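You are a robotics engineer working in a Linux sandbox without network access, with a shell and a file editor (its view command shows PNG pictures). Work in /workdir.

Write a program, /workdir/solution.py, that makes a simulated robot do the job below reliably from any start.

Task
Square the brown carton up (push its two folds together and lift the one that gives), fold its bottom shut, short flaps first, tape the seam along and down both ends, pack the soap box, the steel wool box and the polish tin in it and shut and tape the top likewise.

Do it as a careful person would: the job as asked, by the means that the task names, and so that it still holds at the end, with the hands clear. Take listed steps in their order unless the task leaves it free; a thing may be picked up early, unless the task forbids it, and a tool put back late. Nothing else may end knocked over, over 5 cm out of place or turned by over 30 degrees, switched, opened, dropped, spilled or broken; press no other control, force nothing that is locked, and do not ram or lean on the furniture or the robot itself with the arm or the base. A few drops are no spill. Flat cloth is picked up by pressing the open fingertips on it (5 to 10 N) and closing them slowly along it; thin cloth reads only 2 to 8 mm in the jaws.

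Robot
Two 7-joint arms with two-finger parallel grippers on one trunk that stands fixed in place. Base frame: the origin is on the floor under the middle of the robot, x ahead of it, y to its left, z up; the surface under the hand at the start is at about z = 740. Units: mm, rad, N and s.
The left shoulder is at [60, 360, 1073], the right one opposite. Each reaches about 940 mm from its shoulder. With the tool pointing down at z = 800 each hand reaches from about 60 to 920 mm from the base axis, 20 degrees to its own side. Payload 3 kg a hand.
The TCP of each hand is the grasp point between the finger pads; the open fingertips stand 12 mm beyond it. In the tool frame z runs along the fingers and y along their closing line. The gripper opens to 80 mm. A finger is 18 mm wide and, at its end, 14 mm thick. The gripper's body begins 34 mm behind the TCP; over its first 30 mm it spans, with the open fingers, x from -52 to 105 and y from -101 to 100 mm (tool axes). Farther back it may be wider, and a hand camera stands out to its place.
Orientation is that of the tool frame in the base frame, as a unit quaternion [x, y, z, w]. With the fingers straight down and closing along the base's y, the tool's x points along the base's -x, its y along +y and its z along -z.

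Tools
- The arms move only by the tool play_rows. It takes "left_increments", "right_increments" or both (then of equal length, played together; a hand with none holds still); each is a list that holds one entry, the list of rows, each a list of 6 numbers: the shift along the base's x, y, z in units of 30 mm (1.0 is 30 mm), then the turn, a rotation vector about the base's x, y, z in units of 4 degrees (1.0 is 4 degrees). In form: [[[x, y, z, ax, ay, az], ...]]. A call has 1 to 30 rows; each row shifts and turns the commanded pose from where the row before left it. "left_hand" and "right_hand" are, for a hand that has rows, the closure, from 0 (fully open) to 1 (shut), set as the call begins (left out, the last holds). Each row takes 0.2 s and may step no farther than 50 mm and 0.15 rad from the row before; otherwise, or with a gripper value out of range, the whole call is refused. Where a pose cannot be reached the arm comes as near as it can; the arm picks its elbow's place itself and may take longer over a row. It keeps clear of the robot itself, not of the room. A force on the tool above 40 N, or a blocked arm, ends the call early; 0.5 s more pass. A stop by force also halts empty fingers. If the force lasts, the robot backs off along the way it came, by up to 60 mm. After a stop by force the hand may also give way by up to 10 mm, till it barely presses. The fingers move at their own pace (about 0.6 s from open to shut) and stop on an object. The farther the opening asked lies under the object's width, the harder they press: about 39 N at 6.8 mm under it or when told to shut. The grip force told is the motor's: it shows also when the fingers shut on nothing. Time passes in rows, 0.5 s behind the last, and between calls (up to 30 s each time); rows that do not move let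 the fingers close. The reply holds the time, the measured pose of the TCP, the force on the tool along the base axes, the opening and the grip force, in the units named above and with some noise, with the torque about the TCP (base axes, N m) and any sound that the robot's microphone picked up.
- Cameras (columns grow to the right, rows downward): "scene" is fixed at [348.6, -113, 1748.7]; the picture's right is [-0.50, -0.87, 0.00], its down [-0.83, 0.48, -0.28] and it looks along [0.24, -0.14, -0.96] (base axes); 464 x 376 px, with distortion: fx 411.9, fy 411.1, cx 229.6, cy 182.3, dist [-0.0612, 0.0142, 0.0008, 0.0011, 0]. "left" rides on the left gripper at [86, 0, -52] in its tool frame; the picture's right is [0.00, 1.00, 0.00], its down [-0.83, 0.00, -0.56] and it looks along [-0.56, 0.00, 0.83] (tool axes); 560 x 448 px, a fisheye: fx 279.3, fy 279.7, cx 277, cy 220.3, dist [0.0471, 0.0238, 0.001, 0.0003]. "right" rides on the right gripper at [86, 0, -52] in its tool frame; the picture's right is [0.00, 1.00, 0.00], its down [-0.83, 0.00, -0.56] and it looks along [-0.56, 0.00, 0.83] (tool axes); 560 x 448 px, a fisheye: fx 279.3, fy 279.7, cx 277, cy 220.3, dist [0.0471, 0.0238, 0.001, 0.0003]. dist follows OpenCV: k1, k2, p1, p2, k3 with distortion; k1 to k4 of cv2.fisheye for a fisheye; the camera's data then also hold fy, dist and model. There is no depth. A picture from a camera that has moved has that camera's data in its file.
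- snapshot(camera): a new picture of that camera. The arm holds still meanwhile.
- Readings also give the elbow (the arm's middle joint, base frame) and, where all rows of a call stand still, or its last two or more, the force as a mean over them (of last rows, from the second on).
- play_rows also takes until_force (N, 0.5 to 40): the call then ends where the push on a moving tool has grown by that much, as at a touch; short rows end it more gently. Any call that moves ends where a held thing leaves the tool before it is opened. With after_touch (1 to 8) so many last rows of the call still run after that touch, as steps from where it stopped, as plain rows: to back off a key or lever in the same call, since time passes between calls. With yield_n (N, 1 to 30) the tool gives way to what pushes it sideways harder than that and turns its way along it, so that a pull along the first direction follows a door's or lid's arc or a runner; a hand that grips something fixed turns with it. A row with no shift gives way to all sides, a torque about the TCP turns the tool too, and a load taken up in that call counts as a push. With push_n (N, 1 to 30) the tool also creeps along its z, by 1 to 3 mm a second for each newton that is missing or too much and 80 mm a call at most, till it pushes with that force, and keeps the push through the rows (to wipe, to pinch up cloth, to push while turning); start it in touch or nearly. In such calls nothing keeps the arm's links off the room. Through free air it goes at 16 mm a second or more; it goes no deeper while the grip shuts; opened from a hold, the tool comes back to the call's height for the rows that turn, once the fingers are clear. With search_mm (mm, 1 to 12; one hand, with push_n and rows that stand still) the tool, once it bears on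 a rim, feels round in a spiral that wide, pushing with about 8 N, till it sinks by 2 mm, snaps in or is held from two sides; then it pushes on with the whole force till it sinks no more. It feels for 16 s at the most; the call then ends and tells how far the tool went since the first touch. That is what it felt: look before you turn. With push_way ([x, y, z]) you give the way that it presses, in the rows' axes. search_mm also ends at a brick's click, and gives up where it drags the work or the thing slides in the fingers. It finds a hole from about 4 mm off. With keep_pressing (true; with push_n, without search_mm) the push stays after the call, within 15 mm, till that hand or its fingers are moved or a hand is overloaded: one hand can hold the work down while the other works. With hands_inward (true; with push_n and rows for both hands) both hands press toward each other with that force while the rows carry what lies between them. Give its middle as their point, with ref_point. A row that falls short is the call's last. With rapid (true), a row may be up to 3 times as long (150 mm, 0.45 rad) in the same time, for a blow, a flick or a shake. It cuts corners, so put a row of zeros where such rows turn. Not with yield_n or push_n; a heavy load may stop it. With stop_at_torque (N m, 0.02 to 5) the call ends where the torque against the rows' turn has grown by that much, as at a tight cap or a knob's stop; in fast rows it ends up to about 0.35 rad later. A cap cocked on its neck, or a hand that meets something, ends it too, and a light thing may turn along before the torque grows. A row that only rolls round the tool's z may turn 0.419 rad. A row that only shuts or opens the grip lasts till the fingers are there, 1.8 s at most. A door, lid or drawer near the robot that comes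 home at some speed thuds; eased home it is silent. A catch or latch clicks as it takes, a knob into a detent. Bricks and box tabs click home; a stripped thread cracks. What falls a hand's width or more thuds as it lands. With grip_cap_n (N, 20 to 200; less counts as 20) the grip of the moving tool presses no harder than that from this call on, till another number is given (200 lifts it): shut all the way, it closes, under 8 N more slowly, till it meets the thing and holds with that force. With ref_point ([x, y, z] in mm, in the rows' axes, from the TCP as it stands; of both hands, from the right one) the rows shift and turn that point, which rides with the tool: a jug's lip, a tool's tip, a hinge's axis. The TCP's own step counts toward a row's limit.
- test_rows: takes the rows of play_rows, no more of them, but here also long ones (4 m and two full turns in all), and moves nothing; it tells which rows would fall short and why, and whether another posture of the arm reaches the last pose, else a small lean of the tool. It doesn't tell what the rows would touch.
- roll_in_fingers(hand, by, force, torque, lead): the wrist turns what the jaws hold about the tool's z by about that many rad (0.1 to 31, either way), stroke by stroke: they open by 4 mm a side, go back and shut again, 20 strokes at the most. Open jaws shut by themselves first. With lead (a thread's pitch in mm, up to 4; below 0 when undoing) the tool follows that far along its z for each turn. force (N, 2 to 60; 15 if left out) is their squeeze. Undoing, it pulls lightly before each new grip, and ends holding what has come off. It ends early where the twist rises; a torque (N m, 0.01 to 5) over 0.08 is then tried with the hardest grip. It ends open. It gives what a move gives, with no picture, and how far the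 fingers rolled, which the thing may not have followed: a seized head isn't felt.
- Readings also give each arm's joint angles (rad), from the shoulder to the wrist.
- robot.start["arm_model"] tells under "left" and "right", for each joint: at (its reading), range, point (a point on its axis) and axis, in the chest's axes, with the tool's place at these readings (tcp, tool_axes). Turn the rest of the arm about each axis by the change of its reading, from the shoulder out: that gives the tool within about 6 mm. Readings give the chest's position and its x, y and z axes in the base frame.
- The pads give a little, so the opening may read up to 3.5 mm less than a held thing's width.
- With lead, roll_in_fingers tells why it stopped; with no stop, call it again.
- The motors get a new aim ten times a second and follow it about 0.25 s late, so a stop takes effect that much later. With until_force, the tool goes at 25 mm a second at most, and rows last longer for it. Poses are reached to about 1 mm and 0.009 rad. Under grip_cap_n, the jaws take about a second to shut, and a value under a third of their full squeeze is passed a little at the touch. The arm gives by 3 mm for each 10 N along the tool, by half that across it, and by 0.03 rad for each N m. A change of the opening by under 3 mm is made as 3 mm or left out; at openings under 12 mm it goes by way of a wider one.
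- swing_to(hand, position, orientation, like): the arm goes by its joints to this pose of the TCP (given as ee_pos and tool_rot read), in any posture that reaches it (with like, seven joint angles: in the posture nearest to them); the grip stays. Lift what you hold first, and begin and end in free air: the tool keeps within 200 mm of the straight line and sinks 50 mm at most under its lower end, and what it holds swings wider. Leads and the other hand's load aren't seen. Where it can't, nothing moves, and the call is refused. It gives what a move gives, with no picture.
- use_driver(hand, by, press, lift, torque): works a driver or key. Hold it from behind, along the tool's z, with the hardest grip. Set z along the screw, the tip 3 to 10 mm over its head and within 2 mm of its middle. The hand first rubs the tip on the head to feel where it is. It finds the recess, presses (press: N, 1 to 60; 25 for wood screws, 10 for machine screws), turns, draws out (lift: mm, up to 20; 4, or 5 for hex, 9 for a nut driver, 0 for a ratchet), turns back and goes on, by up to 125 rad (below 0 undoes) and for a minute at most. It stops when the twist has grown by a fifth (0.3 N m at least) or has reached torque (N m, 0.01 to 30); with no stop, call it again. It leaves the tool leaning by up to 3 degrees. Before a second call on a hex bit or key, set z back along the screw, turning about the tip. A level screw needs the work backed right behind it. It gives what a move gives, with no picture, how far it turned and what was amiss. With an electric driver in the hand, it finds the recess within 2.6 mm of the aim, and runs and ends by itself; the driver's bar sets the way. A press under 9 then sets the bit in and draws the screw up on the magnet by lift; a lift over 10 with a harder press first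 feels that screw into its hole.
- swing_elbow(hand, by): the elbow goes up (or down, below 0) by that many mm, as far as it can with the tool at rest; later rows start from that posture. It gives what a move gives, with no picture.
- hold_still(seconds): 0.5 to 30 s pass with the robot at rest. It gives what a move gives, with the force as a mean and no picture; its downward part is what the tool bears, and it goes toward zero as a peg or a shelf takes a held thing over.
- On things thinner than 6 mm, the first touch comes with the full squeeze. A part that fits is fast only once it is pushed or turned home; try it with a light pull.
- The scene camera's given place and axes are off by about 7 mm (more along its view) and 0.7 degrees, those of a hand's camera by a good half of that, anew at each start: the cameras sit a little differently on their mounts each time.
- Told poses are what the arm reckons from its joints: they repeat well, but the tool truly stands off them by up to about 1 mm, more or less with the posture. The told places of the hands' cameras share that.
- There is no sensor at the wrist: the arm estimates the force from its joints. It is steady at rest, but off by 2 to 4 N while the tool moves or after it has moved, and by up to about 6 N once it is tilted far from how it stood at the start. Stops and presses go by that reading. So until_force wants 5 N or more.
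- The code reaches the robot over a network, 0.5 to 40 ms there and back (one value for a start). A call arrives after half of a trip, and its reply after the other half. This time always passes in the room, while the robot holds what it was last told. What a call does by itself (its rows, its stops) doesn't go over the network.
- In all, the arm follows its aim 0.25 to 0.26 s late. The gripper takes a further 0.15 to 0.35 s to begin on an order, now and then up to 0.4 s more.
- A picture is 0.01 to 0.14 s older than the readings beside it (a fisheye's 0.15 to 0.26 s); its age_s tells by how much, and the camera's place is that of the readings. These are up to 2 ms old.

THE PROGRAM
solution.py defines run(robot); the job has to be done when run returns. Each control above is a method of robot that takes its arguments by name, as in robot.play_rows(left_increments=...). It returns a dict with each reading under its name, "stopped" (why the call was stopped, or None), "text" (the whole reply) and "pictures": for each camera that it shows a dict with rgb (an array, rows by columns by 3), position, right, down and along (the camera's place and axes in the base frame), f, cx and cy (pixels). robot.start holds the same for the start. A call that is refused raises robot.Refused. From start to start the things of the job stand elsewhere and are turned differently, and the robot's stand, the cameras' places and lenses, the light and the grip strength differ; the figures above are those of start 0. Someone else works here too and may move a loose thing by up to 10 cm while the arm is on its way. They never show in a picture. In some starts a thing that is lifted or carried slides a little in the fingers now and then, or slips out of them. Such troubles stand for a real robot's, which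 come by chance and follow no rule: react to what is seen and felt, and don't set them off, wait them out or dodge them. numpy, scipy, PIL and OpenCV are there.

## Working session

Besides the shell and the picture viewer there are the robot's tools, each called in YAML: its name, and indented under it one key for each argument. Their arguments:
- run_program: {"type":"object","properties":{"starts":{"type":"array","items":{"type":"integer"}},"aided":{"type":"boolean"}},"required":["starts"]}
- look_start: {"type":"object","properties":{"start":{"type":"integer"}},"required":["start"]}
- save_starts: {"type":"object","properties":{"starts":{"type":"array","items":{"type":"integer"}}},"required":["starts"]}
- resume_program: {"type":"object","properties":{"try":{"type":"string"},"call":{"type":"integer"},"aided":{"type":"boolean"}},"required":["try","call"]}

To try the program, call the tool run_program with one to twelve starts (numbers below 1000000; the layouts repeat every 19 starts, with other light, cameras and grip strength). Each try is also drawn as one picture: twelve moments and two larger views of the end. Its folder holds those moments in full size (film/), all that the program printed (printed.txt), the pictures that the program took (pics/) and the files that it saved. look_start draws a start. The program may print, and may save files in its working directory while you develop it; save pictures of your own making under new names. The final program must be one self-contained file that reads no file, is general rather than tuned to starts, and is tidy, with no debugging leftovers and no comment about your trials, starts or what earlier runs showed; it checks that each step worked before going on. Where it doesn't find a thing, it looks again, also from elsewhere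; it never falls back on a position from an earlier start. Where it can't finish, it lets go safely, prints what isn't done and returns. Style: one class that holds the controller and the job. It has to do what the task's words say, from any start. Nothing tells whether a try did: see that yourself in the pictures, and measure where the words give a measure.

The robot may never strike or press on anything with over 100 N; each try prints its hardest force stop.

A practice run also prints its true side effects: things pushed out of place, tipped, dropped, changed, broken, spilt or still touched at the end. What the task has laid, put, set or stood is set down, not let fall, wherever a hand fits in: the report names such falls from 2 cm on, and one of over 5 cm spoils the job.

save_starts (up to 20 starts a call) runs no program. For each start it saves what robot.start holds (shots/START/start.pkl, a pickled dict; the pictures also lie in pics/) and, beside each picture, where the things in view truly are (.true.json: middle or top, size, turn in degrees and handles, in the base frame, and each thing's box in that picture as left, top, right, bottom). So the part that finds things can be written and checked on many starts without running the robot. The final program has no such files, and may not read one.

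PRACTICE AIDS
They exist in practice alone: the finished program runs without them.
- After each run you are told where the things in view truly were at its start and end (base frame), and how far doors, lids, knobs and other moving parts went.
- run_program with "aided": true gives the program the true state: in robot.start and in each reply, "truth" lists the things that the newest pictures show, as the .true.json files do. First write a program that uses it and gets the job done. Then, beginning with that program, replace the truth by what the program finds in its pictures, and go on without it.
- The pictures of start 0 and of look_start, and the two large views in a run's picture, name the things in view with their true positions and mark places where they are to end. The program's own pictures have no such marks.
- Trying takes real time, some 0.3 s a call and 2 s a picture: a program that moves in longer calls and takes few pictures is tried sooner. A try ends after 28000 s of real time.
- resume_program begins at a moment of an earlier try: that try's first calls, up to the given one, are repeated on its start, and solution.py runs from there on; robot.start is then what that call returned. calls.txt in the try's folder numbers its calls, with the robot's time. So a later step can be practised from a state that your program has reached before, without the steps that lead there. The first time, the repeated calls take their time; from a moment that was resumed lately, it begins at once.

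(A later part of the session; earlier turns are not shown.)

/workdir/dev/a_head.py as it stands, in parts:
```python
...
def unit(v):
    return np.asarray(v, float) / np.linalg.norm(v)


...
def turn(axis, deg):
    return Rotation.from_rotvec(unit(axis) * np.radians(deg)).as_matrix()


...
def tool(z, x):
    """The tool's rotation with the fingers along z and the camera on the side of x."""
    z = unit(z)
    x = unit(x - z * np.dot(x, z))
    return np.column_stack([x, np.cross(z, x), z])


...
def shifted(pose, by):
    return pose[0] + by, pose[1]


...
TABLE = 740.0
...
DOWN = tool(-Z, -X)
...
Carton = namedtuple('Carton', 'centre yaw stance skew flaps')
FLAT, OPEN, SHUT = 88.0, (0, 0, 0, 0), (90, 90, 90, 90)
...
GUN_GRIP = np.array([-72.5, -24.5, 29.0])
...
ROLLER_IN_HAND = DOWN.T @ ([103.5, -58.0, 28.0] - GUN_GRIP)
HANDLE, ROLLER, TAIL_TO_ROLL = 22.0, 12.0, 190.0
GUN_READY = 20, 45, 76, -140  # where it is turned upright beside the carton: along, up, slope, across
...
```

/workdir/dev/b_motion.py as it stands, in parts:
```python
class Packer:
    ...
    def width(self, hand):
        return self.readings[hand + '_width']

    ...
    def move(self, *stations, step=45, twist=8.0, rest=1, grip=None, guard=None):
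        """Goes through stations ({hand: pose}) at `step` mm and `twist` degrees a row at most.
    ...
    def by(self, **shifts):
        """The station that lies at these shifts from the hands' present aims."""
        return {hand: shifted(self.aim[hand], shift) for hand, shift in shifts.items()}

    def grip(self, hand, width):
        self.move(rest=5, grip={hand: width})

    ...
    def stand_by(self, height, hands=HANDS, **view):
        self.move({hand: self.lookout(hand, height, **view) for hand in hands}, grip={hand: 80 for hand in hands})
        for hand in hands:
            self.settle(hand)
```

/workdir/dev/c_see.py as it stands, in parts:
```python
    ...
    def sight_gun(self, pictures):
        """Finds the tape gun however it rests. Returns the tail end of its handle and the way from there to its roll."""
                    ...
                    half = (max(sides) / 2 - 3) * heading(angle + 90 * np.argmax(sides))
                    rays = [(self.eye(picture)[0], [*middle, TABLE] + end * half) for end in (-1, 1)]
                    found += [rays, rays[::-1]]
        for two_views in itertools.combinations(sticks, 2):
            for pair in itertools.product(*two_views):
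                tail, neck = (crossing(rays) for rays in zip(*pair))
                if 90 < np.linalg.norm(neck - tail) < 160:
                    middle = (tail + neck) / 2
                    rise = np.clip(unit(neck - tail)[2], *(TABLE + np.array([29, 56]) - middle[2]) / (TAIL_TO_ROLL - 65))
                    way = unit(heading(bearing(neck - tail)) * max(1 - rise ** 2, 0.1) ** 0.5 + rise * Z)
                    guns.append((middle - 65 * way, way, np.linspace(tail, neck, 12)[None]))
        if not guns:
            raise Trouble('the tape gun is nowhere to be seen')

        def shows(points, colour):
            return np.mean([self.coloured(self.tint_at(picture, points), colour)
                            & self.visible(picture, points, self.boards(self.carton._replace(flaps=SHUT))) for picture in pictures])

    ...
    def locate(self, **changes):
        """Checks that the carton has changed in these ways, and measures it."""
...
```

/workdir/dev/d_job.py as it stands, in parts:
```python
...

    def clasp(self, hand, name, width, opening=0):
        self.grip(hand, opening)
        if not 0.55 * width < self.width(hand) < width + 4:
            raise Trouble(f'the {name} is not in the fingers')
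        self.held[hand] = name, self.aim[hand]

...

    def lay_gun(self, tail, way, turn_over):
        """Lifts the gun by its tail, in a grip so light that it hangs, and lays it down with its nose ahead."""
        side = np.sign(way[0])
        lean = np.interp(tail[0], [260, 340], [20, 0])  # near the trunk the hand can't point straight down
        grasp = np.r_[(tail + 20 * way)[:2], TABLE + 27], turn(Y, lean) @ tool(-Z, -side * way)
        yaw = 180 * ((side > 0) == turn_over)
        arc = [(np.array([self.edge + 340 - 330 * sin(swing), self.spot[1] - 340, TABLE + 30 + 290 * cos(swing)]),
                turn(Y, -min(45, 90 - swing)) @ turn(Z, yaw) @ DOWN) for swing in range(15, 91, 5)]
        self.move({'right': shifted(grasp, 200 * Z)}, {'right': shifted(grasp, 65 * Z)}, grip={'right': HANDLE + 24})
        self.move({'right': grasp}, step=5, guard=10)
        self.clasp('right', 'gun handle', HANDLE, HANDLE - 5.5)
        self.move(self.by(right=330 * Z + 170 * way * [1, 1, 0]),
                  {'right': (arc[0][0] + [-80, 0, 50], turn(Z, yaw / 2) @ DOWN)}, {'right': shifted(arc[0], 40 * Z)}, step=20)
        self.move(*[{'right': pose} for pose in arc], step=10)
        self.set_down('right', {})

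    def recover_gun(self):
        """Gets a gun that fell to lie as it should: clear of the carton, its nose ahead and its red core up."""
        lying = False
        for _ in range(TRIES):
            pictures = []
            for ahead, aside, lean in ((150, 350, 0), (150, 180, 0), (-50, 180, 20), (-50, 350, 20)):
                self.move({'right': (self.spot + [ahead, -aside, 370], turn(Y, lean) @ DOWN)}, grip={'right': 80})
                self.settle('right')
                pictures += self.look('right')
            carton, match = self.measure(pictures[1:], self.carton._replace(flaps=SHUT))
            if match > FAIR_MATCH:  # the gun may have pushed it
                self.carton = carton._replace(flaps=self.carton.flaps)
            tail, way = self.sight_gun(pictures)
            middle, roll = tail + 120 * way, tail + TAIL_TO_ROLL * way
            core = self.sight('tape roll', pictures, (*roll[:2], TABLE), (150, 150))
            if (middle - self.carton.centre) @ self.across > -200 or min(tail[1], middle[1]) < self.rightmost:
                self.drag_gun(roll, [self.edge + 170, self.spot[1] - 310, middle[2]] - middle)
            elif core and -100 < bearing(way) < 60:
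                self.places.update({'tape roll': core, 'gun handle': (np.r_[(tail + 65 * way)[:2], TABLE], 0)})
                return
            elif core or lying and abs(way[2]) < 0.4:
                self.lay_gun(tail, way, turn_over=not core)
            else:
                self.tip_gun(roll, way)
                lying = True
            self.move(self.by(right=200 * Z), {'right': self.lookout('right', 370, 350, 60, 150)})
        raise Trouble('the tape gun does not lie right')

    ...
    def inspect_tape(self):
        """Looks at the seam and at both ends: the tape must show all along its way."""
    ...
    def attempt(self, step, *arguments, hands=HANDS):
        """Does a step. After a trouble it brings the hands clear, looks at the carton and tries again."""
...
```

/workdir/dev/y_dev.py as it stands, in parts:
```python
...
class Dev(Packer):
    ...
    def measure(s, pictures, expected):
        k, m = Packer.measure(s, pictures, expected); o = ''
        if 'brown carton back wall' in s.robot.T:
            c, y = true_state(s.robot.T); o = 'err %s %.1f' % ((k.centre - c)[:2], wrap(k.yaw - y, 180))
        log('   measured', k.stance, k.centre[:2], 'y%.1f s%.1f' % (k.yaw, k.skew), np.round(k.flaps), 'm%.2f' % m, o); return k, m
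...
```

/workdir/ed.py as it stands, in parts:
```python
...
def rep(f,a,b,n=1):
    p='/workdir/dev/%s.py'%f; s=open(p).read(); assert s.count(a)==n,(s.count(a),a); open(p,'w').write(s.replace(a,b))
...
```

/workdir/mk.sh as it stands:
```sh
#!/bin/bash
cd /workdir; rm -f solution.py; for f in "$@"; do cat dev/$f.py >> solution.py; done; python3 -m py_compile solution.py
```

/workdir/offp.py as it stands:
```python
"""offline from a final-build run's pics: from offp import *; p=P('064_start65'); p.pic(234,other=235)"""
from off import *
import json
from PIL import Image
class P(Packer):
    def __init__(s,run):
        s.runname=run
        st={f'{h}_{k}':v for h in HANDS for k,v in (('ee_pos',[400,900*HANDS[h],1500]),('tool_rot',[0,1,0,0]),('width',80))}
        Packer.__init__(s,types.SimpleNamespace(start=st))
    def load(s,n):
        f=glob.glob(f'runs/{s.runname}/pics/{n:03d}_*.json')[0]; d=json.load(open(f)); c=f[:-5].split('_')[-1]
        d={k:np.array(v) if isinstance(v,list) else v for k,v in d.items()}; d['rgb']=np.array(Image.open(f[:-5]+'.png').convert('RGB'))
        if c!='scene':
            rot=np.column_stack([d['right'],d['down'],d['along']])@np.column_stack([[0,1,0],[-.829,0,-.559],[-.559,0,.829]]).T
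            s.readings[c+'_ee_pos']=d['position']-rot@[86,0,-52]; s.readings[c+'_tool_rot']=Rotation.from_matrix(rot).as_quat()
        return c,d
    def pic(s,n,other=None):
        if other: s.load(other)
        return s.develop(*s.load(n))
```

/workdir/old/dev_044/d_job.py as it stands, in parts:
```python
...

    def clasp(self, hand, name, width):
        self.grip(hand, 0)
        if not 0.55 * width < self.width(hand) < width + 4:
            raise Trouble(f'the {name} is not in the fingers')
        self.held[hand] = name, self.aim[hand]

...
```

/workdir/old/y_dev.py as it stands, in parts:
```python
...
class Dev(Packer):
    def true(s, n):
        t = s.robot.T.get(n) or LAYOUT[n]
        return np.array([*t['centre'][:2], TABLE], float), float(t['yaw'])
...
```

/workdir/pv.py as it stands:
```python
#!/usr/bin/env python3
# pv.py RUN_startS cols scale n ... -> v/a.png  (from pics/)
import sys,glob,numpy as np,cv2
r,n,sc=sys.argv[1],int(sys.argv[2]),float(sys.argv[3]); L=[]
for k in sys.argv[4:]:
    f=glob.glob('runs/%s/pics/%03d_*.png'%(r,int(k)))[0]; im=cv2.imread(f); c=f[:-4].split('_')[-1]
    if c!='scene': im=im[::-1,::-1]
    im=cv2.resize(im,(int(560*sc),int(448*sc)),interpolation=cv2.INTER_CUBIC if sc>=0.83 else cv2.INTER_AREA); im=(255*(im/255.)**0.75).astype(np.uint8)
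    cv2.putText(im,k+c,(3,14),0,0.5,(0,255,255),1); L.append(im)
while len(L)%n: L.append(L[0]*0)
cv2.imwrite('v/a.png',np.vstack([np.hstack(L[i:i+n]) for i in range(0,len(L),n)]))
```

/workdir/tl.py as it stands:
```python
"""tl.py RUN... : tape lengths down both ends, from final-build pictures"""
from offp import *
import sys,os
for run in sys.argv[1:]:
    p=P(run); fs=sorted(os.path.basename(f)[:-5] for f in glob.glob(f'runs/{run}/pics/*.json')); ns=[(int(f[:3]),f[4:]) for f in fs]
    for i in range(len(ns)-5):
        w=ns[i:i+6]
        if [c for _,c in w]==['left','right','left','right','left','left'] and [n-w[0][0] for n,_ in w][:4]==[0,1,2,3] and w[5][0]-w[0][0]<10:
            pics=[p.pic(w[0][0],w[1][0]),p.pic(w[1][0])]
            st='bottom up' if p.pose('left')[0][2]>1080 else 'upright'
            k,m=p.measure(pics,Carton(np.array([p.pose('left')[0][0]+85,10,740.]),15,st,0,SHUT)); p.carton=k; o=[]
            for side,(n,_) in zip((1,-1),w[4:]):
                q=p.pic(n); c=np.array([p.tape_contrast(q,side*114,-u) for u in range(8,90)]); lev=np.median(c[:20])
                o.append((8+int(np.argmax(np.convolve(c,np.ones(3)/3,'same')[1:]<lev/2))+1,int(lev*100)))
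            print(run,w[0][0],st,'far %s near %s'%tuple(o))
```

```bash
cd /workdir; ./pv.py 072_start80 2 0.9 490 493 496 499; cat > t16.py <<'E'
from offp import *
p=P('072_start80'); p.edge=400; p.carton=Carton(np.array([505,15,740.]),15,'upright',0,SHUT)
for ns in ((471,474,477,480),(490,493,496,499),(509,512,515,518),(553,556,559,562)):
    pics=[p.pic(n) for n in ns]
    k,m=p.measure(pics[1:],p.carton); p.carton=k
    t,w=p.sight_gun(pics); print(k.centre.round(),round(k.yaw),round(m,2),t.round(),w.round(2),(t+190*w).round(), ((t+120*w)-k.centre)@p.across, ((t+190*w)-k.centre)@turn(Z,k.yaw))
E
python3 t16.py; sed -n 405,452p runs/072_start80/calls.txt | tr '\n' ';'; cat dev/y_dev.py | head -150; cat rs; cat dev/z_run.py
```

```text
[497.  16. 740.] 20 1.31 [527.  49. 878.] [ 0.4 -0.8 -0.4] [ 602. -104.  796.] -85.87569124451898 [  58.6 -148.5   56. ]
[496.  19. 740.] 21 1.35 [533.  53. 878.] [ 0.4 -0.8 -0.4] [ 605. -103.  796.] -89.19534344093445 [  58.3 -152.2   56. ]
[496.  18. 740.] 21 1.34 [539.  55. 879.] [ 0.4 -0.8 -0.4] [ 607. -102.  796.] -88.14172669224479 [  61.8 -151.    56. ]
[495.  22. 740.] 22 1.37 [546.  58. 884.] [ 0.3 -0.8 -0.5] [607. -99. 796.] -91.93541809613984 [  58.  -153.9   56. ]
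405 803.9 s play_rows;406 805.1 s play_rows;407 807.6 s play_rows;408 810.0 s play_rows;409 811.6 s play_rows;410 813.5 s play_rows;411 814.8 s play_rows;412 815.7 s swing_elbow;413 817.0 s play_rows;414 819.8 s play_rows;415 820.5 s swing_to;416 822.6 s play_rows;417 823.7 s swing_to;418 823.7 s snapshot;419 825.4 s play_rows;420 826.4 s swing_to;421 826.4 s snapshot;422 828.4 s play_rows;423 829.5 s swing_to;424 829.6 s snapshot;425 831.1 s play_rows;426 832.0 s swing_to;427 832.0 s snapshot;428 839.4 s play_rows;429 843.6 s play_rows;430 844.5 s play_rows;431 851.1 s play_rows;432 852.4 s play_rows;433 855.8 s play_rows;434 858.1 s play_rows;435 858.9 s swing_to;436 858.9 s snapshot;437 860.7 s play_rows;438 861.6 s swing_to;439 861.7 s snapshot;440 863.4 s play_rows;441 864.6 s swing_to;442 864.6 s snapshot;443 866.2 s play_rows;444 867.0 s swing_to;445 867.0 s snapshot;446 874.5 s play_rows;447 878.7 s play_rows;448 879.6 s play_rows;449 886.2 s play_rows;450 887.7 s play_rows;451 891.1 s play_rows;452 893.4 s play_rows;

# ======================================================================== development harness
import pickle, os, time, traceback
np.set_printoptions(precision=1, suppress=True, linewidth=250)


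class Tap:
    """wraps the robot: numbers and records every call"""
    def __init__(s, robot, n=0):
        s._r = robot; s.start = robot.start; s.Refused = robot.Refused; s.n = n; s.tag = ''; s.rec = []; s.T = {}; s.o = dict(robot.start); s.take(robot.start); s.owner = None
    def take(s, o):
        s.o.update(o)
        for t in o.get('truth') or []: s.T[t['name']] = t
    def __getattr__(s, name):
        f = getattr(s._r, name)
        def g(**k):
            s.n += 1
            try: o = f(**k)
            except s.Refused as e:
                log('   REFUSED@%d' % s.n, name, e); raise
            s.take(o)
            s.rec.append((s.n, s.tag, name, k, {a: b for a, b in o.items() if a != 'pictures'}))
            if name == 'snapshot':
                c = k['camera']; pickle.dump(o, open('snap_%03d_%s.pkl' % (s.n, c), 'wb'))
            elif name != 'test_rows': s.state(o)
            return o
        return g
    def state(s, o):
        T = {t['name']: t for t in o.get('truth') or []}; c = T.get('brown carton')
        t = '%s @%d ' % (s.tag[:9], s.n)
        for h in HANDS:
            q = np.array(o[h + '_joint angles']); lim = np.array(LIM); m = np.minimum(q - lim[:, 0], lim[:, 1] - q)
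            t += '%s F%s w%.0f%s ' % (h[0].upper(), str(np.round(o[h + '_force']).astype(int).tolist()).replace(' ', ''), o[h + '_width'], ' j%d:%.2f' % (m.argmin() + 1, m.min()) if m.min() < 0.2 else '')
        if c: t += '| %s y%.0f t%s ' % (str([int(v) for v in c['centre']]).replace(' ', ''), c.get('yaw'), c.get('tilt'))
        g = lambda *ns: ','.join('%d' % T['brown carton ' + n]['now'] if 'brown carton ' + n in T else '?' for n in ns)
        t += 'B' + g(*[a + ' bottom flap' for a in ('back', 'front', 'left', 'right')]) + ' T' + g(*[a + ' top flap' for a in ('back', 'front', 'left', 'right')]) + ' W' + g('left wall')
        log(t)
        for l in o['text'].split('\n'):
            if not l.startswith(('left_', 'right_', 'chest', 't:', 'left joints', 'right joints', 'stops so', 'head pan')): log('   note:', l[:300])
LIM = [[-2.86234, 2.86234], [-1.72788, 1.72788], [-2.86234, 2.86234], [0.10472, 3.03687], [-2.86234, 2.86234], [-0.57596, 3.12414], [-3.64774, 2.07694]]


def log(*a):
    with open('log.txt', 'a') as f: print(*a, file=f)


def true_state(T):
    try:
        f, b = (np.array(T[n]['centre'], float) for n in ('brown carton', 'brown carton back wall'))
        return (f + b) / 2, T['brown carton']['yaw'] if abs(f[2] - b[2]) > 5 else bearing(f - b) + 90
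    except KeyError: return np.zeros(3), 0


class Dev(Packer):
    def find(s, name, hand):
        Packer.find(s, name, hand); c, y = s.places[name]; T = s.robot.T; o = ''
        t = T.get({'tape roll': 'red tape gun', 'gun handle': 'red tape gun', 'flat carton': 'brown carton'}.get(name, name))
        if t:
            off = {'tape roll': (38, 7.5, 0), 'gun handle': (-88.5, -16.5, 0), 'flat carton': (75, 0, 0)}.get(name, (0, 0, 0))
            o = 'err %s %.1f' % ((c - t['centre'] - turn(Z, t['yaw']) @ off)[:2], wrap(y - t['yaw'], 180) * ('tin' not in name and 'roll' not in name))
        log('   found', name, c[:2], '%.0f' % y, o)
    def measure(s, pictures, expected):
        k, m = Packer.measure(s, pictures, expected); o = ''
        if 'brown carton back wall' in s.robot.T:
            c, y = true_state(s.robot.T); o = 'err %s %.1f' % ((k.centre - c)[:2], wrap(k.yaw - y, 180))
        log('   measured', k.stance, k.centre[:2], 'y%.1f s%.1f' % (k.yaw, k.skew), np.round(k.flaps), 'm%.2f' % m, o); return k, m
    def calibrate(s):
        Packer.calibrate(s); log('   mounts', s.mounts['left'], s.mounts['right'], s.carton.skew.round(1), (s.carton.centre - true_state(s.robot.T)[0])[:2] if s.robot.T else '')
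    def survey(s):
        Packer.survey(s); log('   spot', s.spot, 'missing', set(LOOKS) - set(s.places), 'aside', *[v[:2] for v in s.aside.values()])
    def feel(s, *a):
        r = Packer.feel(s, *a); log('   felt', r - a[:2]); return r
    def find_fallen(s, name):
        Packer.find_fallen(s, name); log('   fallen', name, *s.places[name], s.robot.T.get(name, {}).get('centre'), s.robot.T.get(name, {}).get('tilt'))
    def look_inside(s, name):
        a = Packer.look_inside(s, name); log('   inside', name, a and round(a)); return a
    def handle_in_fingers(s):
        m = Packer.handle_in_fingers(s); b = getattr(s, 'hm', m); s.hm = m; log('   handle', m.sum(), 'changed %.3f' % ((m ^ b).sum() / m.sum()), 'end row', np.nonzero(m.sum(1) > 20)[0].max()); return m
    def tape_contrast(s, p, a, u):
        v = Packer.tape_contrast(s, p, a, u); s.tc[a, u] = max(v, s.tc.get((a, u), 0)); return v
    def inspect_tape(s):
        s.tc = {}
        try: Packer.inspect_tape(s)
        finally: log('   contrast', *['%.0f' % (100 * v) for v in s.tc.values()])
    def back_off(s, hands):
        import sys; log('TROUBLE', sys.exc_info()[1]); s.robot.snapshot(camera='scene'); Packer.back_off(s, hands)


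def drive(robot, cls, resume=None, first=0, last=99):
    states = {}; tap = Tap(robot); p = cls(tap)
    if resume:
        states = pickle.load(open('/workdir/runs/%s_start%s/states.pkl' % (resume, os.getcwd().split('start')[-1].split('_')[0]), 'rb'))
        tap.n, saved, T = states[first]; p.__dict__.update(saved); p.carton = p.carton and Carton(*p.carton); tap.T = {**T, **tap.T}
    try:
        for i, (_, f, *a) in enumerate(p.steps()):
            if i < first: continue
            states[i] = pickle.loads(pickle.dumps((tap.n, {k: v and tuple(v) if k == 'carton' else v for k, v in p.__dict__.items() if k not in ('robot', 'readings')}, tap.T)))
            log('== step %d %s %s after call %d t=%.0f' % (i, f.__name__, a, tap.n, tap.o['t']))
            if i > last: break
            tap.tag = f.__name__
            p.attempt(f, *a)
        else: log('== step 99 DONE t=%.0f' % tap.o['t'])
    except Exception as e:
        log('FAILED', traceback.format_exc()[-900:] if not isinstance(e, Trouble) else e)
    pickle.dump(states, open('states.pkl', 'wb')); pickle.dump(tap.rec, open('rec.pkl', 'wb'))
    return p


def _sg(s, pictures):
    r = Packer.sight_gun(s, pictures); t = s.robot.T.get('red tape gun', {}); log('   gun', r[0], (r[1] * 100).round(), 'true', t.get('centre'), t.get('handles'), t.get('yaw'), t.get('tilt')); return r
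Dev.sight_gun = _sg
#!/bin/bash
# rs RUN FIRST LAST  -> solution.py that resumes
cd /workdir; sed -i "s/^RESUME = .*/RESUME = dict(resume=$( [ "$1" = - ] && echo None || echo \'$1\' ), first=$2, last=$3)/" dev/z_run.py; ./mk.sh $(cat parts) y_dev z_run


RESUME = dict(resume=None, first=0, last=99)
TRIES = 4


def run(robot):
    drive(robot, Dev, **RESUME)
```

View /workdir/v/a.png

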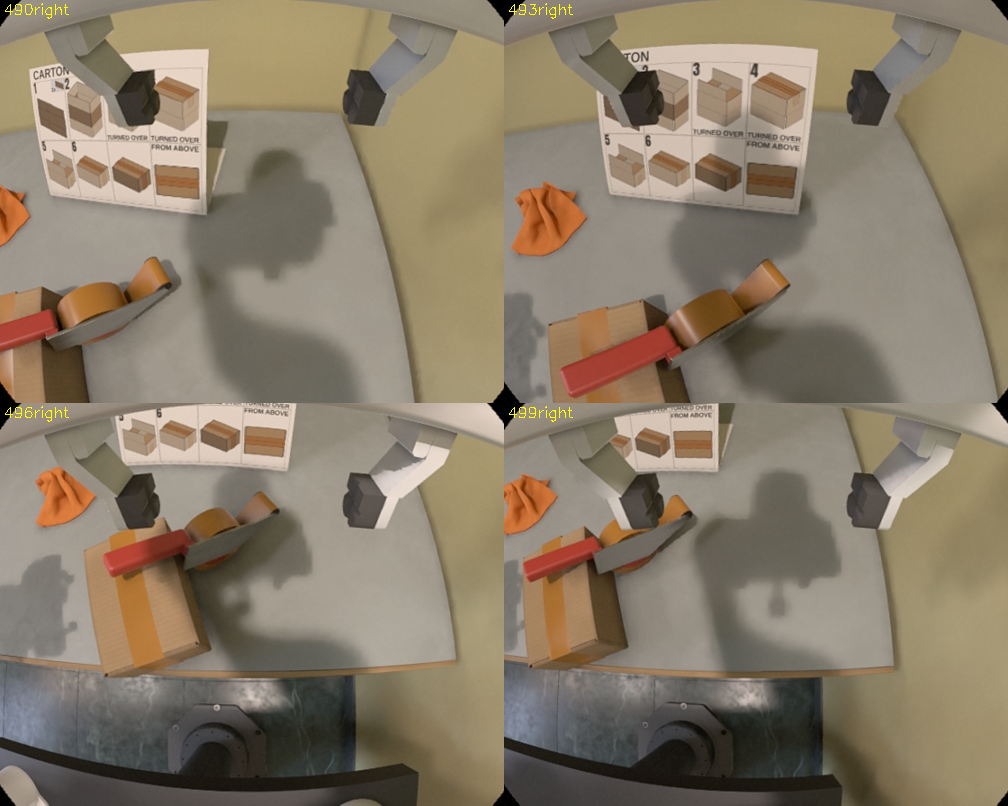

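```bash
cd /workdir; cat ed.py; cat dev/e3.py; cat dev/e4.py; python3 tl.py 072_start76 072_start77 072_start78 072_start79 072_start81 072_start82 072_start83 072_start85 072_start86 | grep bottom; for s in 78 81 83 85 86; do echo $s; grep swing_elbow runs/072_start$s/calls.txt | cut -d' ' -f1,2 | tr '\n' ';'; echo; done
```

```text
"""from ed import *; rep('d_job', old, new)"""
def rep(f,a,b,n=1):
    p='/workdir/dev/%s.py'%f; s=open(p).read(); assert s.count(a)==n,(s.count(a),a); open(p,'w').write(s.replace(a,b))
def block(f,a,b,new):
    p='/workdir/dev/%s.py'%f; s=open(p).read(); i=s.index(a); j=s.index(b,i) if b else len(s); open(p,'w').write(s[:i]+new+s[j:])


def restore(robot, run, step, n):
    tap = Tap(robot, n); p = Dev(tap); aim = p.aim
    _, saved, T = pickle.load(open('/workdir/runs/%s/states.pkl' % run, 'rb'))[step]
    p.__dict__.update(saved); p.carton = p.carton and Carton(*p.carton); p.aim = aim; tap.T = {**T, **tap.T}; tap.tag = 'seal'
    return p, tap


def run(robot):
    start = int(os.getcwd().split('start')[-1].split('_')[0])
    run, step, call = {57: ('065_start57', 14, 363), 65: ('065_start65', 6, 166), 48: ('057_start48', 6, 167)}[start]
    p, tap = restore(robot, run, step, call)
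    later = pickle.load(open('/workdir/runs/%s/states.pkl' % run, 'rb'))[7][1]
    p.gun_home = later['gun_home']
    if start == 48: p.rightmost = p.places['gun handle'][0][1] - 25
    for part in GUN_PARTS: p.places.pop(part, None)
    try:
        p.back_off(['right']); p.attempt(p.stow_gun, hands=['right']); p.stand_by(p.rim + 193); p.locate(flaps=SHUT); p.inspect_tape(); log('DONE')
    except Exception as e: log('FAILED', traceback.format_exc()[-300:])
    pickle.dump(tap.rec, open('rec.pkl', 'wb'))
072_start76 211 bottom up far (53, 15) near (57, 44)
072_start77 213 bottom up far (63, 13) near (58, 48)
072_start78 279 bottom up far (61, 11) near (62, 45)
072_start79 212 bottom up far (60, 12) near (67, 35)
072_start81 237 bottom up far (63, 14) near (67, 35)
072_start82 210 bottom up far (62, 12) near (69, 40)
072_start83 236 bottom up far (67, 12) near (57, 43)
072_start85 256 bottom up far (58, 15) near (57, 36)
072_start86 215 bottom up far (40, 15) near (56, 36)
78
18 23.7;19 24.5;186 374.1;
81
43 66.8;44 67.6;313 593.5;314 594.3;340 632.2;341 633.0;
83
32 48.6;33 49.4;
85
32 47.5;33 48.4;52 75.9;53 76.7;
86
343 675.2;451 880.3;
```

```bash
cd /workdir; ls runs/072_start86/pics | grep png | sed 's/.png//; s/_right/R/; s/_left/L/; s/_scene/S/' | tr '\n' ' '; python3 tl.py 072_start86 072_start76
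```

```text
000L 000R 000S 004L 005R 008L 009R 010S 012L 025L 028L 040L 043L 056L 061R 073L 074R 076L 077R 080L 081R 083L 084R 109L 110R 122L 123R 137L 138R 151L 152R 164R 165R 170R 174R 211R 215L 216R 217L 218R 220L 222L 237L 238R 249L 250R 260L 261R 263L 265L 286L 287R 290L 295L 297L 318L 319R 321L 327L 329L 344L 345R 347L 361L 362R 379R 380R 384R 398R 401R 404R 407R 417R 420R 423R 426R 436R 439R 442R 445R 454R 458R 461R 464R 466R 467R 471R 475R 511R 514R 517R 520R 522R 523R 527R 536R 540L 541R 542L 543R 545L 547L 072_start86 215 bottom up far (40, 15) near (56, 36)
072_start86 540 upright far (40, 12) near (89, 26)
072_start76 211 bottom up far (53, 15) near (57, 44)
072_start76 421 upright far (9, 10) near (72, 29)
```

```bash
cd /workdir; ./pv.py 072_start86 2 1.0 220 222 545 547
```

```text
(no output)
```

View /workdir/v/a.png

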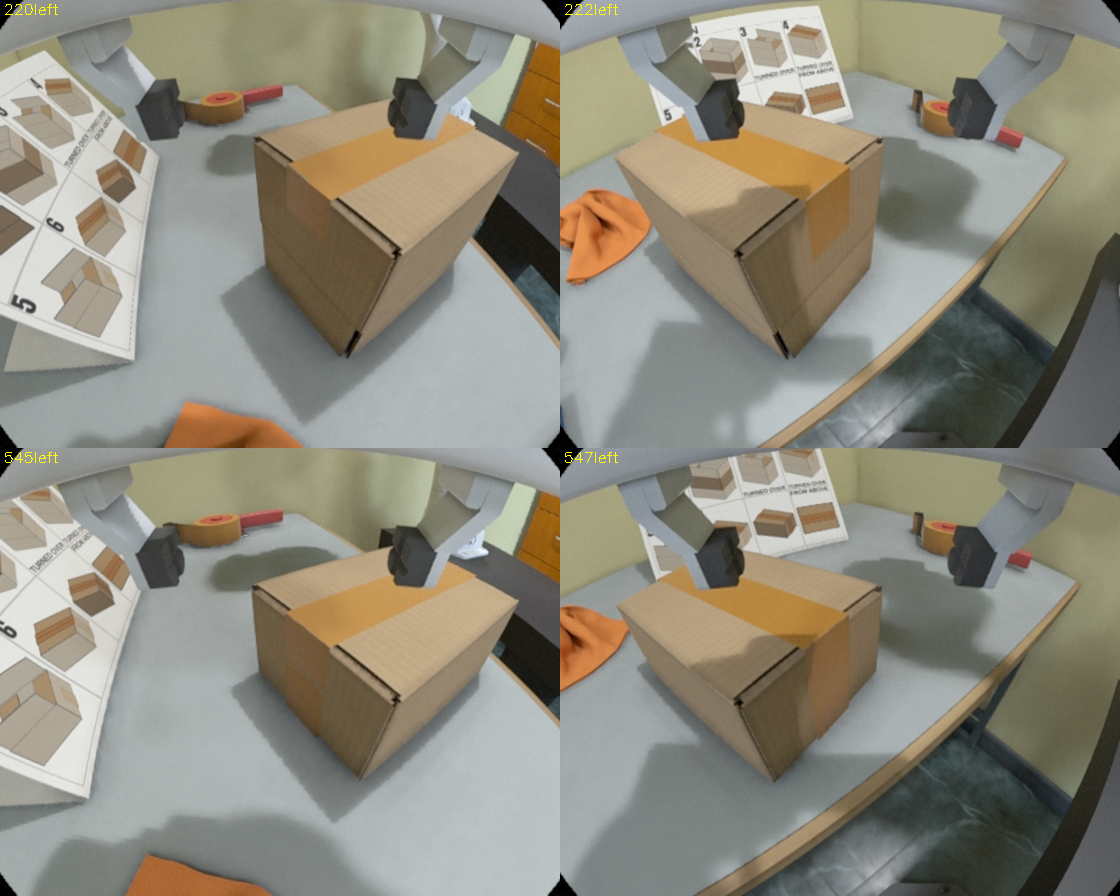

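```bash
cd /workdir; cat > t17.py <<'E'
import pickle,glob,sys,numpy as np
for d in sorted(sum([glob.glob('runs/'+a+'*') for a in sys.argv[1:]],[])):
    try: rec=pickle.load(open(d+'/rec.pkl','rb'))
    except Exception: continue
    R={n:o for n,tag,name,k,o in rec}
    L=open(d+'/log.txt').read().split('\n'); c=0
    for i,l in enumerate(L):
        if 'felt' in l:
            n=int([x for x in L[i-3:i] if '@' in x][-1].split('@')[1].split()[0])
            if R[n]['right_force'][0]>-1 and abs(R[n]['right_ee_pos'][0])>540 and (c==0 or n-c>30):
                c=n; print(d[5:],n,l[7:],' '.join('%.1f/%.0f'%(R[m]['right_width'],R[m]['right_force'][0]) for m in range(n-4,n+3)))
E
python3 t17.py 071 070 069; python3 tl.py $(cd runs; ls -d 071*) | grep bottom
```

```text
071_start67 164  [-2.3  0.5] 21.9/-0 21.9/-0 21.9/0 21.9/0 21.9/3 22.3/3 22.4/2
071_start67 361  [-2.7  0.6] 21.9/-1 21.9/-1 21.9/-0 21.9/-0 21.9/3 22.3/1 22.4/4
071_start68 147  [-0.8  0.3] 21.9/-4 21.9/-5 21.9/-5 21.9/-5 21.9/1 22.1/0 22.2/1
071_start68 364  [-2.1  1.3] 21.9/-4 21.9/-5 21.9/-4 21.9/-4 21.9/-0 22.1/1 22.2/0
071_start69 147  [-1.2  0.4] 21.8/1 21.8/1 21.8/2 21.8/2 21.8/7 22.0/7 22.2/7
071_start69 343  [-2.3  0.7] 21.8/2 21.8/3 21.8/2 21.8/2 21.8/6 22.0/6 22.2/8
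071_start70 193  [0.6 0.7] 22.0/-2 22.0/-3 22.0/-3 22.0/-3 22.0/4 22.0/3 22.0/5
071_start70 418  [0.5 1.4] 22.0/-2 22.0/-2 22.0/-1 22.0/-2 22.0/4 22.0/4 22.0/4
071_start71 147  [0.6 0.3] 21.9/1 21.9/0 21.9/0 21.9/0 21.9/7 22.0/6 22.0/6
071_start71 343  [-2.4  0.3] 21.9/-0 21.9/-1 21.9/0 21.9/0 21.9/3 21.9/6 22.0/4
071_start72 298  [-1.2  0.5] 21.8/3 21.8/3 21.8/2 21.8/2 21.8/7 22.0/9 22.3/9
071_start72 540  [-1.4  0.8] 21.8/4 21.8/2 21.8/2 21.8/2 21.8/8 22.0/9 22.1/10
071_start73 154  [-1.6  0.3] 22.1/-2 22.1/-2 22.1/-2 22.1/-2 22.1/2 22.4/2 22.4/3
071_start73 351  [-1.7  0.9] 22.1/-1 22.1/-3 22.1/-3 22.1/-3 22.1/1 22.4/1 22.4/1
071_start75 147  [-1.3  0.6] 22.0/-0 22.0/0 22.0/-0 22.0/0 22.0/4 22.0/4 22.2/6
071_start75 344  [-1.  1.] 22.0/1 22.0/-0 22.0/0 22.0/0 22.0/6 22.0/6 22.2/6
071_start84 147  [-0.3  0.9] 21.9/-1 21.9/-2 21.9/-0 21.9/-0 22.0/7 22.2/4 22.2/5
071_start84 343  [-1.7  0.7] 21.9/0 21.9/-0 21.9/-0 21.9/-0 21.9/4 22.0/4 22.2/6
071_start67 231 bottom up far (68, 13) near (63, 32)
071_start68 213 bottom up far (69, 12) near (62, 36)
071_start69 212 bottom up far (66, 11) near (65, 45)
071_start70 260 bottom up far (62, 11) near (64, 42)
071_start71 214 bottom up far (63, 12) near (61, 44)
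071_start72 369 bottom up far (61, 12) near (61, 46)
071_start73 220 bottom up far (60, 12) near (56, 42)
071_start74 213 bottom up far (73, 12) near (64, 33)
071_start75 213 bottom up far (49, 15) near (59, 36)
071_start84 213 bottom up far (58, 11) near (59, 39)
```

```bash
cd /workdir; python3 - <<'E'
from ed import *
rep('d_job','''        """Lifts the gun by its tail, in a grip so light that it hangs, and lays it down with its nose ahead."""
        side = np.sign(way[0])
        lean = np.interp(tail[0], [260, 340], [20, 0])  # near the trunk the hand can't point straight down
        grasp = np.r_[(tail + 20 * way)[:2], TABLE + 27], turn(Y, lean) @ tool(-Z, -side * way)
''','''        """Lifts the gun by its tail, in a grip so light that it hangs, and lays it down with its nose ahead."""
        side = np.sign(way[0])
        lean = np.interp(tail[0], [260, 340], [20, 0])  # near the trunk the hand can't point straight down
        grasp = np.r_[(tail + 20 * way)[:2], TABLE + height], turn(Y, lean) @ tool(-Z, -side * way)
''')
rep('d_job','def lay_gun(self, tail, way, turn_over):','def lay_gun(self, tail, way, turn_over=False, height=27):')
rep('d_job','''{'right': shifted(grasp, 65 * Z)}, grip={'right': HANDLE + 24})
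        self.move({'right': grasp}, step=5, guard=10)
        self.clasp('right', 'gun handle', HANDLE, HANDLE - 5.5)
        self.move(self.by(right=330 * Z + 170 * way * [1, 1, 0]),''','''{'right': shifted(grasp, 65 * Z)}, grip={'right': HANDLE_ON_EDGE + 28})
        self.move({'right': grasp}, step=5, guard=10)
        self.clasp('right', 'gun handle', HANDLE_ON_EDGE)
        self.grip('right', self.width('right') - 5.5)
        self.move(self.by(right=(357 - height) * Z + 170 * way * [1, 1, 0]),''')
rep('d_job','''    def clasp(self, hand, name, width, opening=0):
        self.grip(hand, opening)''','''    def clasp(self, hand, name, width):
        self.grip(hand, 0)''')
rep('d_job','''            if (middle - self.carton.centre) @ self.across > -200 or''','''            if tail[2] > TABLE + self.rim + 10 and np.linalg.norm(tail - self.aim['left'][0]) > 150:
                self.lay_gun(tail, way, height=(tail + 20 * way)[2] - TABLE)
            elif (middle - self.carton.centre) @ self.across > -200 or''')
rep('a_head','HANDLE, ROLLER, TAIL_TO_ROLL = 22.0, 12.0, 190.0','HANDLE, HANDLE_ON_EDGE, ROLLER, TAIL_TO_ROLL = 22.0, 32.0, 12.0, 190.0')
rep('c_see','''                    rise = np.clip(unit(neck - tail)[2], *(TABLE + np.array([29, 56]) - middle[2]) / (TAIL_TO_ROLL - 65))
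''','''                    roll_heights = np.array([TABLE + 29, middle[2] if middle[2] > TABLE + self.rim else TABLE + 56])
                    rise = np.clip(unit(neck - tail)[2], *(roll_heights - middle[2]) / (TAIL_TO_ROLL - 65))
''')
E
cat > dev/e4.py <<'E'


def run(robot):
    tap = Tap(robot, 415); p = Dev(tap); tap.tag = 'seal'
    p.edge = 400.; p.spot = np.array([498., 10, 740]); p.rightmost = -492.
    p.carton = Carton(np.array([500., 10, 740]), 15., 'upright', 0., (78, 78, -40, -40))
    lie = turn(Z, 10); p.gun_home = np.array([624, -436, 740.]) + lie @ ((38, 7.5, 0) + GUN_GRIP), lie @ DOWN
    log(p.aim['left'][0])
    try:
        p.attempt(p.stow_gun, hands=['right']); p.stand_by(p.rim + 193); p.locate(flaps=SHUT); p.inspect_tape(); log('DONE')
    except Exception as e: log('FAILED', traceback.format_exc()[-300:])
    pickle.dump(tap.rec, open('rec.pkl', 'wb'))
TRIES = 4
E
./mk.sh $(cat parts) y_dev e3 e4; python3 -c "
import json;[print(t) for t in json.load(open('/workdir/shots/0/pics/000_scene.true.json')) if 'gun' in t['name']]" 2>&1 | cut -c1-400
```

```text
Traceback (most recent call last):
  File "<string>", line 2, in <module>
    import json;[print(t) for t in json.load(open('/workdir/shots/0/pics/000_scene.true.json')) if 'gun' in t['name']]
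                                                                                                            ~^^^^^^^^
TypeError: string indices must be integers, not 'str'
```

resume_program:
  try: "072_start80"
  call: 415
  aided: true

```text
start 80: the program ran to its end; ended at 1063 s after 152 calls; force stops 0; side effects: none; picture: runs/073_start80/film.png
truly, at the start (base frame, mm): brown carton middle [570.0, -93.0, 742.0], turned -67.0 degrees; soap box middle [550.0, 175.0, 757.0], turned -143.0 degrees; brown carton inside top [529.0, -110.0, 818.0], turned -67.0 degrees; steel wool box middle [770.0, 112.0, 760.0], turned -83.0 degrees; polish tin middle [425.0, 245.0, 756.0], turned 68.0 degrees; brown carton back wall middle [628.0, -231.0, 751.0], turned to 178.0 degrees (shut 90.0, open 0.0); brown carton back bottom flap middle [546.0, -266.0, 751.0], turned to 0.0 degrees (shut 90.0, open 0.0); red tape gun middle [624.0, -436.0, 769.0], turned 10.0 degrees; brown carton back top flap middle [710.0, -197.0, 751.0], turned to 0.0 degrees (shut 90.0, open 0.0); brown carton front bottom flap middle [488.0, -128.0, 742.0], turned to 0.0 degrees (shut 90.0, open 0.0); brown carton left bottom flap middle [478.0, -94.0, 748.0], turned to 0.0 degrees (shut 90.0, open 0.0); brown carton left wall middle [556.0, -61.0, 748.0], turned to 2.0 degrees (shut 90.0, open 0.0); brown carton front top flap middle [652.0, -59.0, 742.0], turned to 0.0 degrees (shut 90.0, open 0.0); brown carton left top flap middle [635.0, -28.0, 748.0], turned to 0.0 degrees (shut 90.0, open 0.0)
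truly, at the end (base frame, mm): brown carton middle [472.0, 85.0, 792.0], turned 19.0 degrees; brown carton left top flap middle [428.0, -11.0, 839.0], turned to 90.0 degrees (shut 90.0, open 0.0); brown carton left wall middle [392.0, -24.0, 792.0], turned to 89.8 degrees (shut 90.0, open 0.0); brown carton front top flap middle [485.0, 49.0, 843.0], turned to 90.3 degrees (shut 90.0, open 0.0); brown carton back top flap middle [510.0, -24.0, 843.0], turned to 90.1 degrees (shut 90.0, open 0.0); brown carton back wall middle [523.0, -60.0, 792.0], turned to 90.2 degrees (shut 90.0, open 0.0); brown carton right top flap middle [567.0, 37.0, 839.0], turned to 90.0 degrees (shut 90.0, open 0.0); brown carton right wall middle [603.0, 49.0, 792.0], turned to 89.8 degrees (shut 90.0, open 0.0); red tape gun middle [621.0, -436.0, 769.0], turned 10.0 degrees
truly, parts that move: brown carton back wall turns from 90 (shut) to 0 (open) degrees: 178 at the start, 45 to 178 on the way, 90.2 at the end; brown carton back bottom flap turns from 90 (shut) to 0 (open) degrees: 0 at the start, 0 to 90.3 on the way, 90 at the end; brown carton back top flap turns from 90 (shut) to 0 (open) degrees: 0 at the start, -73.4 to 90.3 on the way, 90.1 at the end; brown carton front bottom flap turns from 90 (shut) to 0 (open) degrees: 0 at the start, -1.9 to 90.3 on the way, 90 at the end; brown carton left bottom flap turns from 90 (shut) to 0 (open) degrees: 0 at the start, 0 to 141.9 on the way, 89.7 at the end; brown carton left wall turns from 90 (shut) to 0 (open) degrees: 2 at the start, 2 to 135 on the way, 89.8 at the end; brown carton front top flap turns from 90 (shut) to 0 (open) degrees: 0 at the start, -73 to 90.3 on the way, 90.3 at the end; brown carton left top flap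 turns from 90 (shut) to 0 (open) degrees: 0 at the start, -4.4 to 131.7 on the way, 90 at the end
```

```bash
cd /workdir; ./chk 073 150 30; cat gl.py; grep -E "@4(2[7-9]|3[0-9]|4[0-2]) |note" runs/073_start80/log.txt | cut -c1-100 | head -40
```

```text
# runs/073_start80
   gun [524.   53.6 861.7] [ 44. -88. -17.] true [586.0, -78.0, 819.0] [[540.0, -20.0, 878.0]] -52.0 90
TROUBLE the gun handle is not in the fingers
   note: right hand out of reach, approached as far as the arm can: row 1
   gun [528.6  27.5 856.2] [ 45. -89.  -6.] true [599.0, -99.0, 815.0] [[550.0, -34.0, 864.0]] -53.0 90
TROUBLE stopped in row 10 (right hand): the force on the tool changed by as much as was asked; the commanded pose now lies on the row's line, as far a
   note: right hand out of reach, approached as far as the arm can: row 1
   gun [517.2   8.7 871.3] [ 60. -76. -24.] true [606.0, -107.0, 814.0] [[551.0, -44.0, 860.0]] -49.0 90
   gun [ 390.4 -329.6  757.6] [98. -2. 20.] true [542.0, -329.0, 789.0] [[449.0, -329.0, 772.0]] 0.0 90
   gun [ 382.5 -405.4  770.3] [ 90. -43.   0.] true [525.0, -455.0, 769.0] [[433.0, -430.0, 769.0]] -26.0 0
TROUBLE stopped in row 10 (right hand): the held thing left the tool; the commanded pose is now the measured one
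   note: right hand out of reach, approached as far as the arm can: row 1
   gun [ 386.  -338.5  772.2] [ 98. -21.  -1.] true [536.0, -354.0, 769.0] [[441.0, -351.0, 769.0]] -12.0 0
DONE
import pickle,numpy as np,sys,glob
d=sorted(glob.glob('runs/%s*'%sys.argv[1]))[-1]; lo,hi=(list(map(int,sys.argv[2:]))+[0,9999][len(sys.argv)-2:])
I=lambda v:str([int(round(x)) for x in v]).replace(' ','')
for n,tag,name,k,o in pickle.load(open(d+'/rec.pkl','rb')):
    if name=='play_rows' and lo<=n<=hi:
        print(n,I(o['right_ee_pos']),'F',I(o['right_force']),'w%.0f g%.0f L%.0f'%(o['right_width'],o['right_gripper_force'],o['left_force'][2]),*['%s y%d t%d'%(I(t['centre']),t['yaw'],t['tilt']) for t in o['truth'] if 'gun' in t['name']],(o['stopped'] or '')[28:60],'OUT' if 'out of reach' in o['text'] else '','thud' if 'thud' in o['text'] else '')
seal @428 L F[3,0,1] w80 R F[-1,1,0] w60 j7:0.13 | [472,85,792] y19 t90 B90,90,89,? T90,90,90,? W89
seal @429 L F[3,-1,1] w80 R F[-1,1,1] w60 j7:0.10 | [472,85,792] y19 t90 B90,90,89,? T90,90,90,? W89
seal @430 L F[3,-1,1] w80 R F[-2,0,0] w0 j7:0.10 | [472,85,792] y19 t90 B90,90,89,? T90,90,90,? W89
seal @432 L F[3,0,1] w80 R F[-2,0,0] w0 j7:0.10 | [472,85,792] y19 t90 B90,90,89,? T90,90,90,90 W89
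seal @433 L F[3,0,1] w80 R F[-2,0,0] w20 j7:0.10 | [472,85,792] y19 t90 B90,90,89,? T90,90,90,90 W89
seal @434 L F[3,-1,1] w80 R F[-1,1,-1] w20 j7:0.12 | [472,85,792] y19 t90 B90,90,89,? T90,90,90,90 W
seal @435 L F[3,-1,1] w80 R F[-1,1,-1] w20 j7:0.12 | [472,85,792] y19 t90 B90,90,89,? T90,90,90,90 W
   note: right hand out of reach, approached as far as the arm can: row 1
seal @436 L F[2,-1,1] w80 R F[0,1,-1] w20 | [472,85,792] y19 t90 B90,90,89,? T90,90,90,90 W89
seal @437 L F[4,1,2] w80 R F[-1,1,0] w80 | [472,85,792] y19 t90 B90,90,89,? T90,90,90,90 W89
seal @438 L F[3,1,2] w80 R F[-1,0,0] w80 | [472,85,792] y19 t90 B90,90,89,? T90,90,90,90 W89
seal @439 L F[3,1,2] w80 R F[-1,-1,0] w80 | [472,85,792] y19 t90 B90,90,89,? T90,90,90,90 W89
seal @440 L F[3,1,2] w80 R F[-1,-1,0] w80 | [472,85,792] y19 t90 B90,90,89,? T90,90,90,90 W89
seal @442 L F[4,0,2] w80 R F[-2,1,-1] w80 | [472,85,792] y19 t90 B90,90,89,? T90,90,90,90 W89
   note: stopped in row 10 (right hand): the force on the tool changed by as much as was asked; the 
   note: right hand out of reach, approached as far as the arm can: row 1
   note: stopped in row 10 (right hand): the held thing left the tool; the commanded pose is now the
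   note: right hand out of reach, approached as far as the arm can: row 1
```

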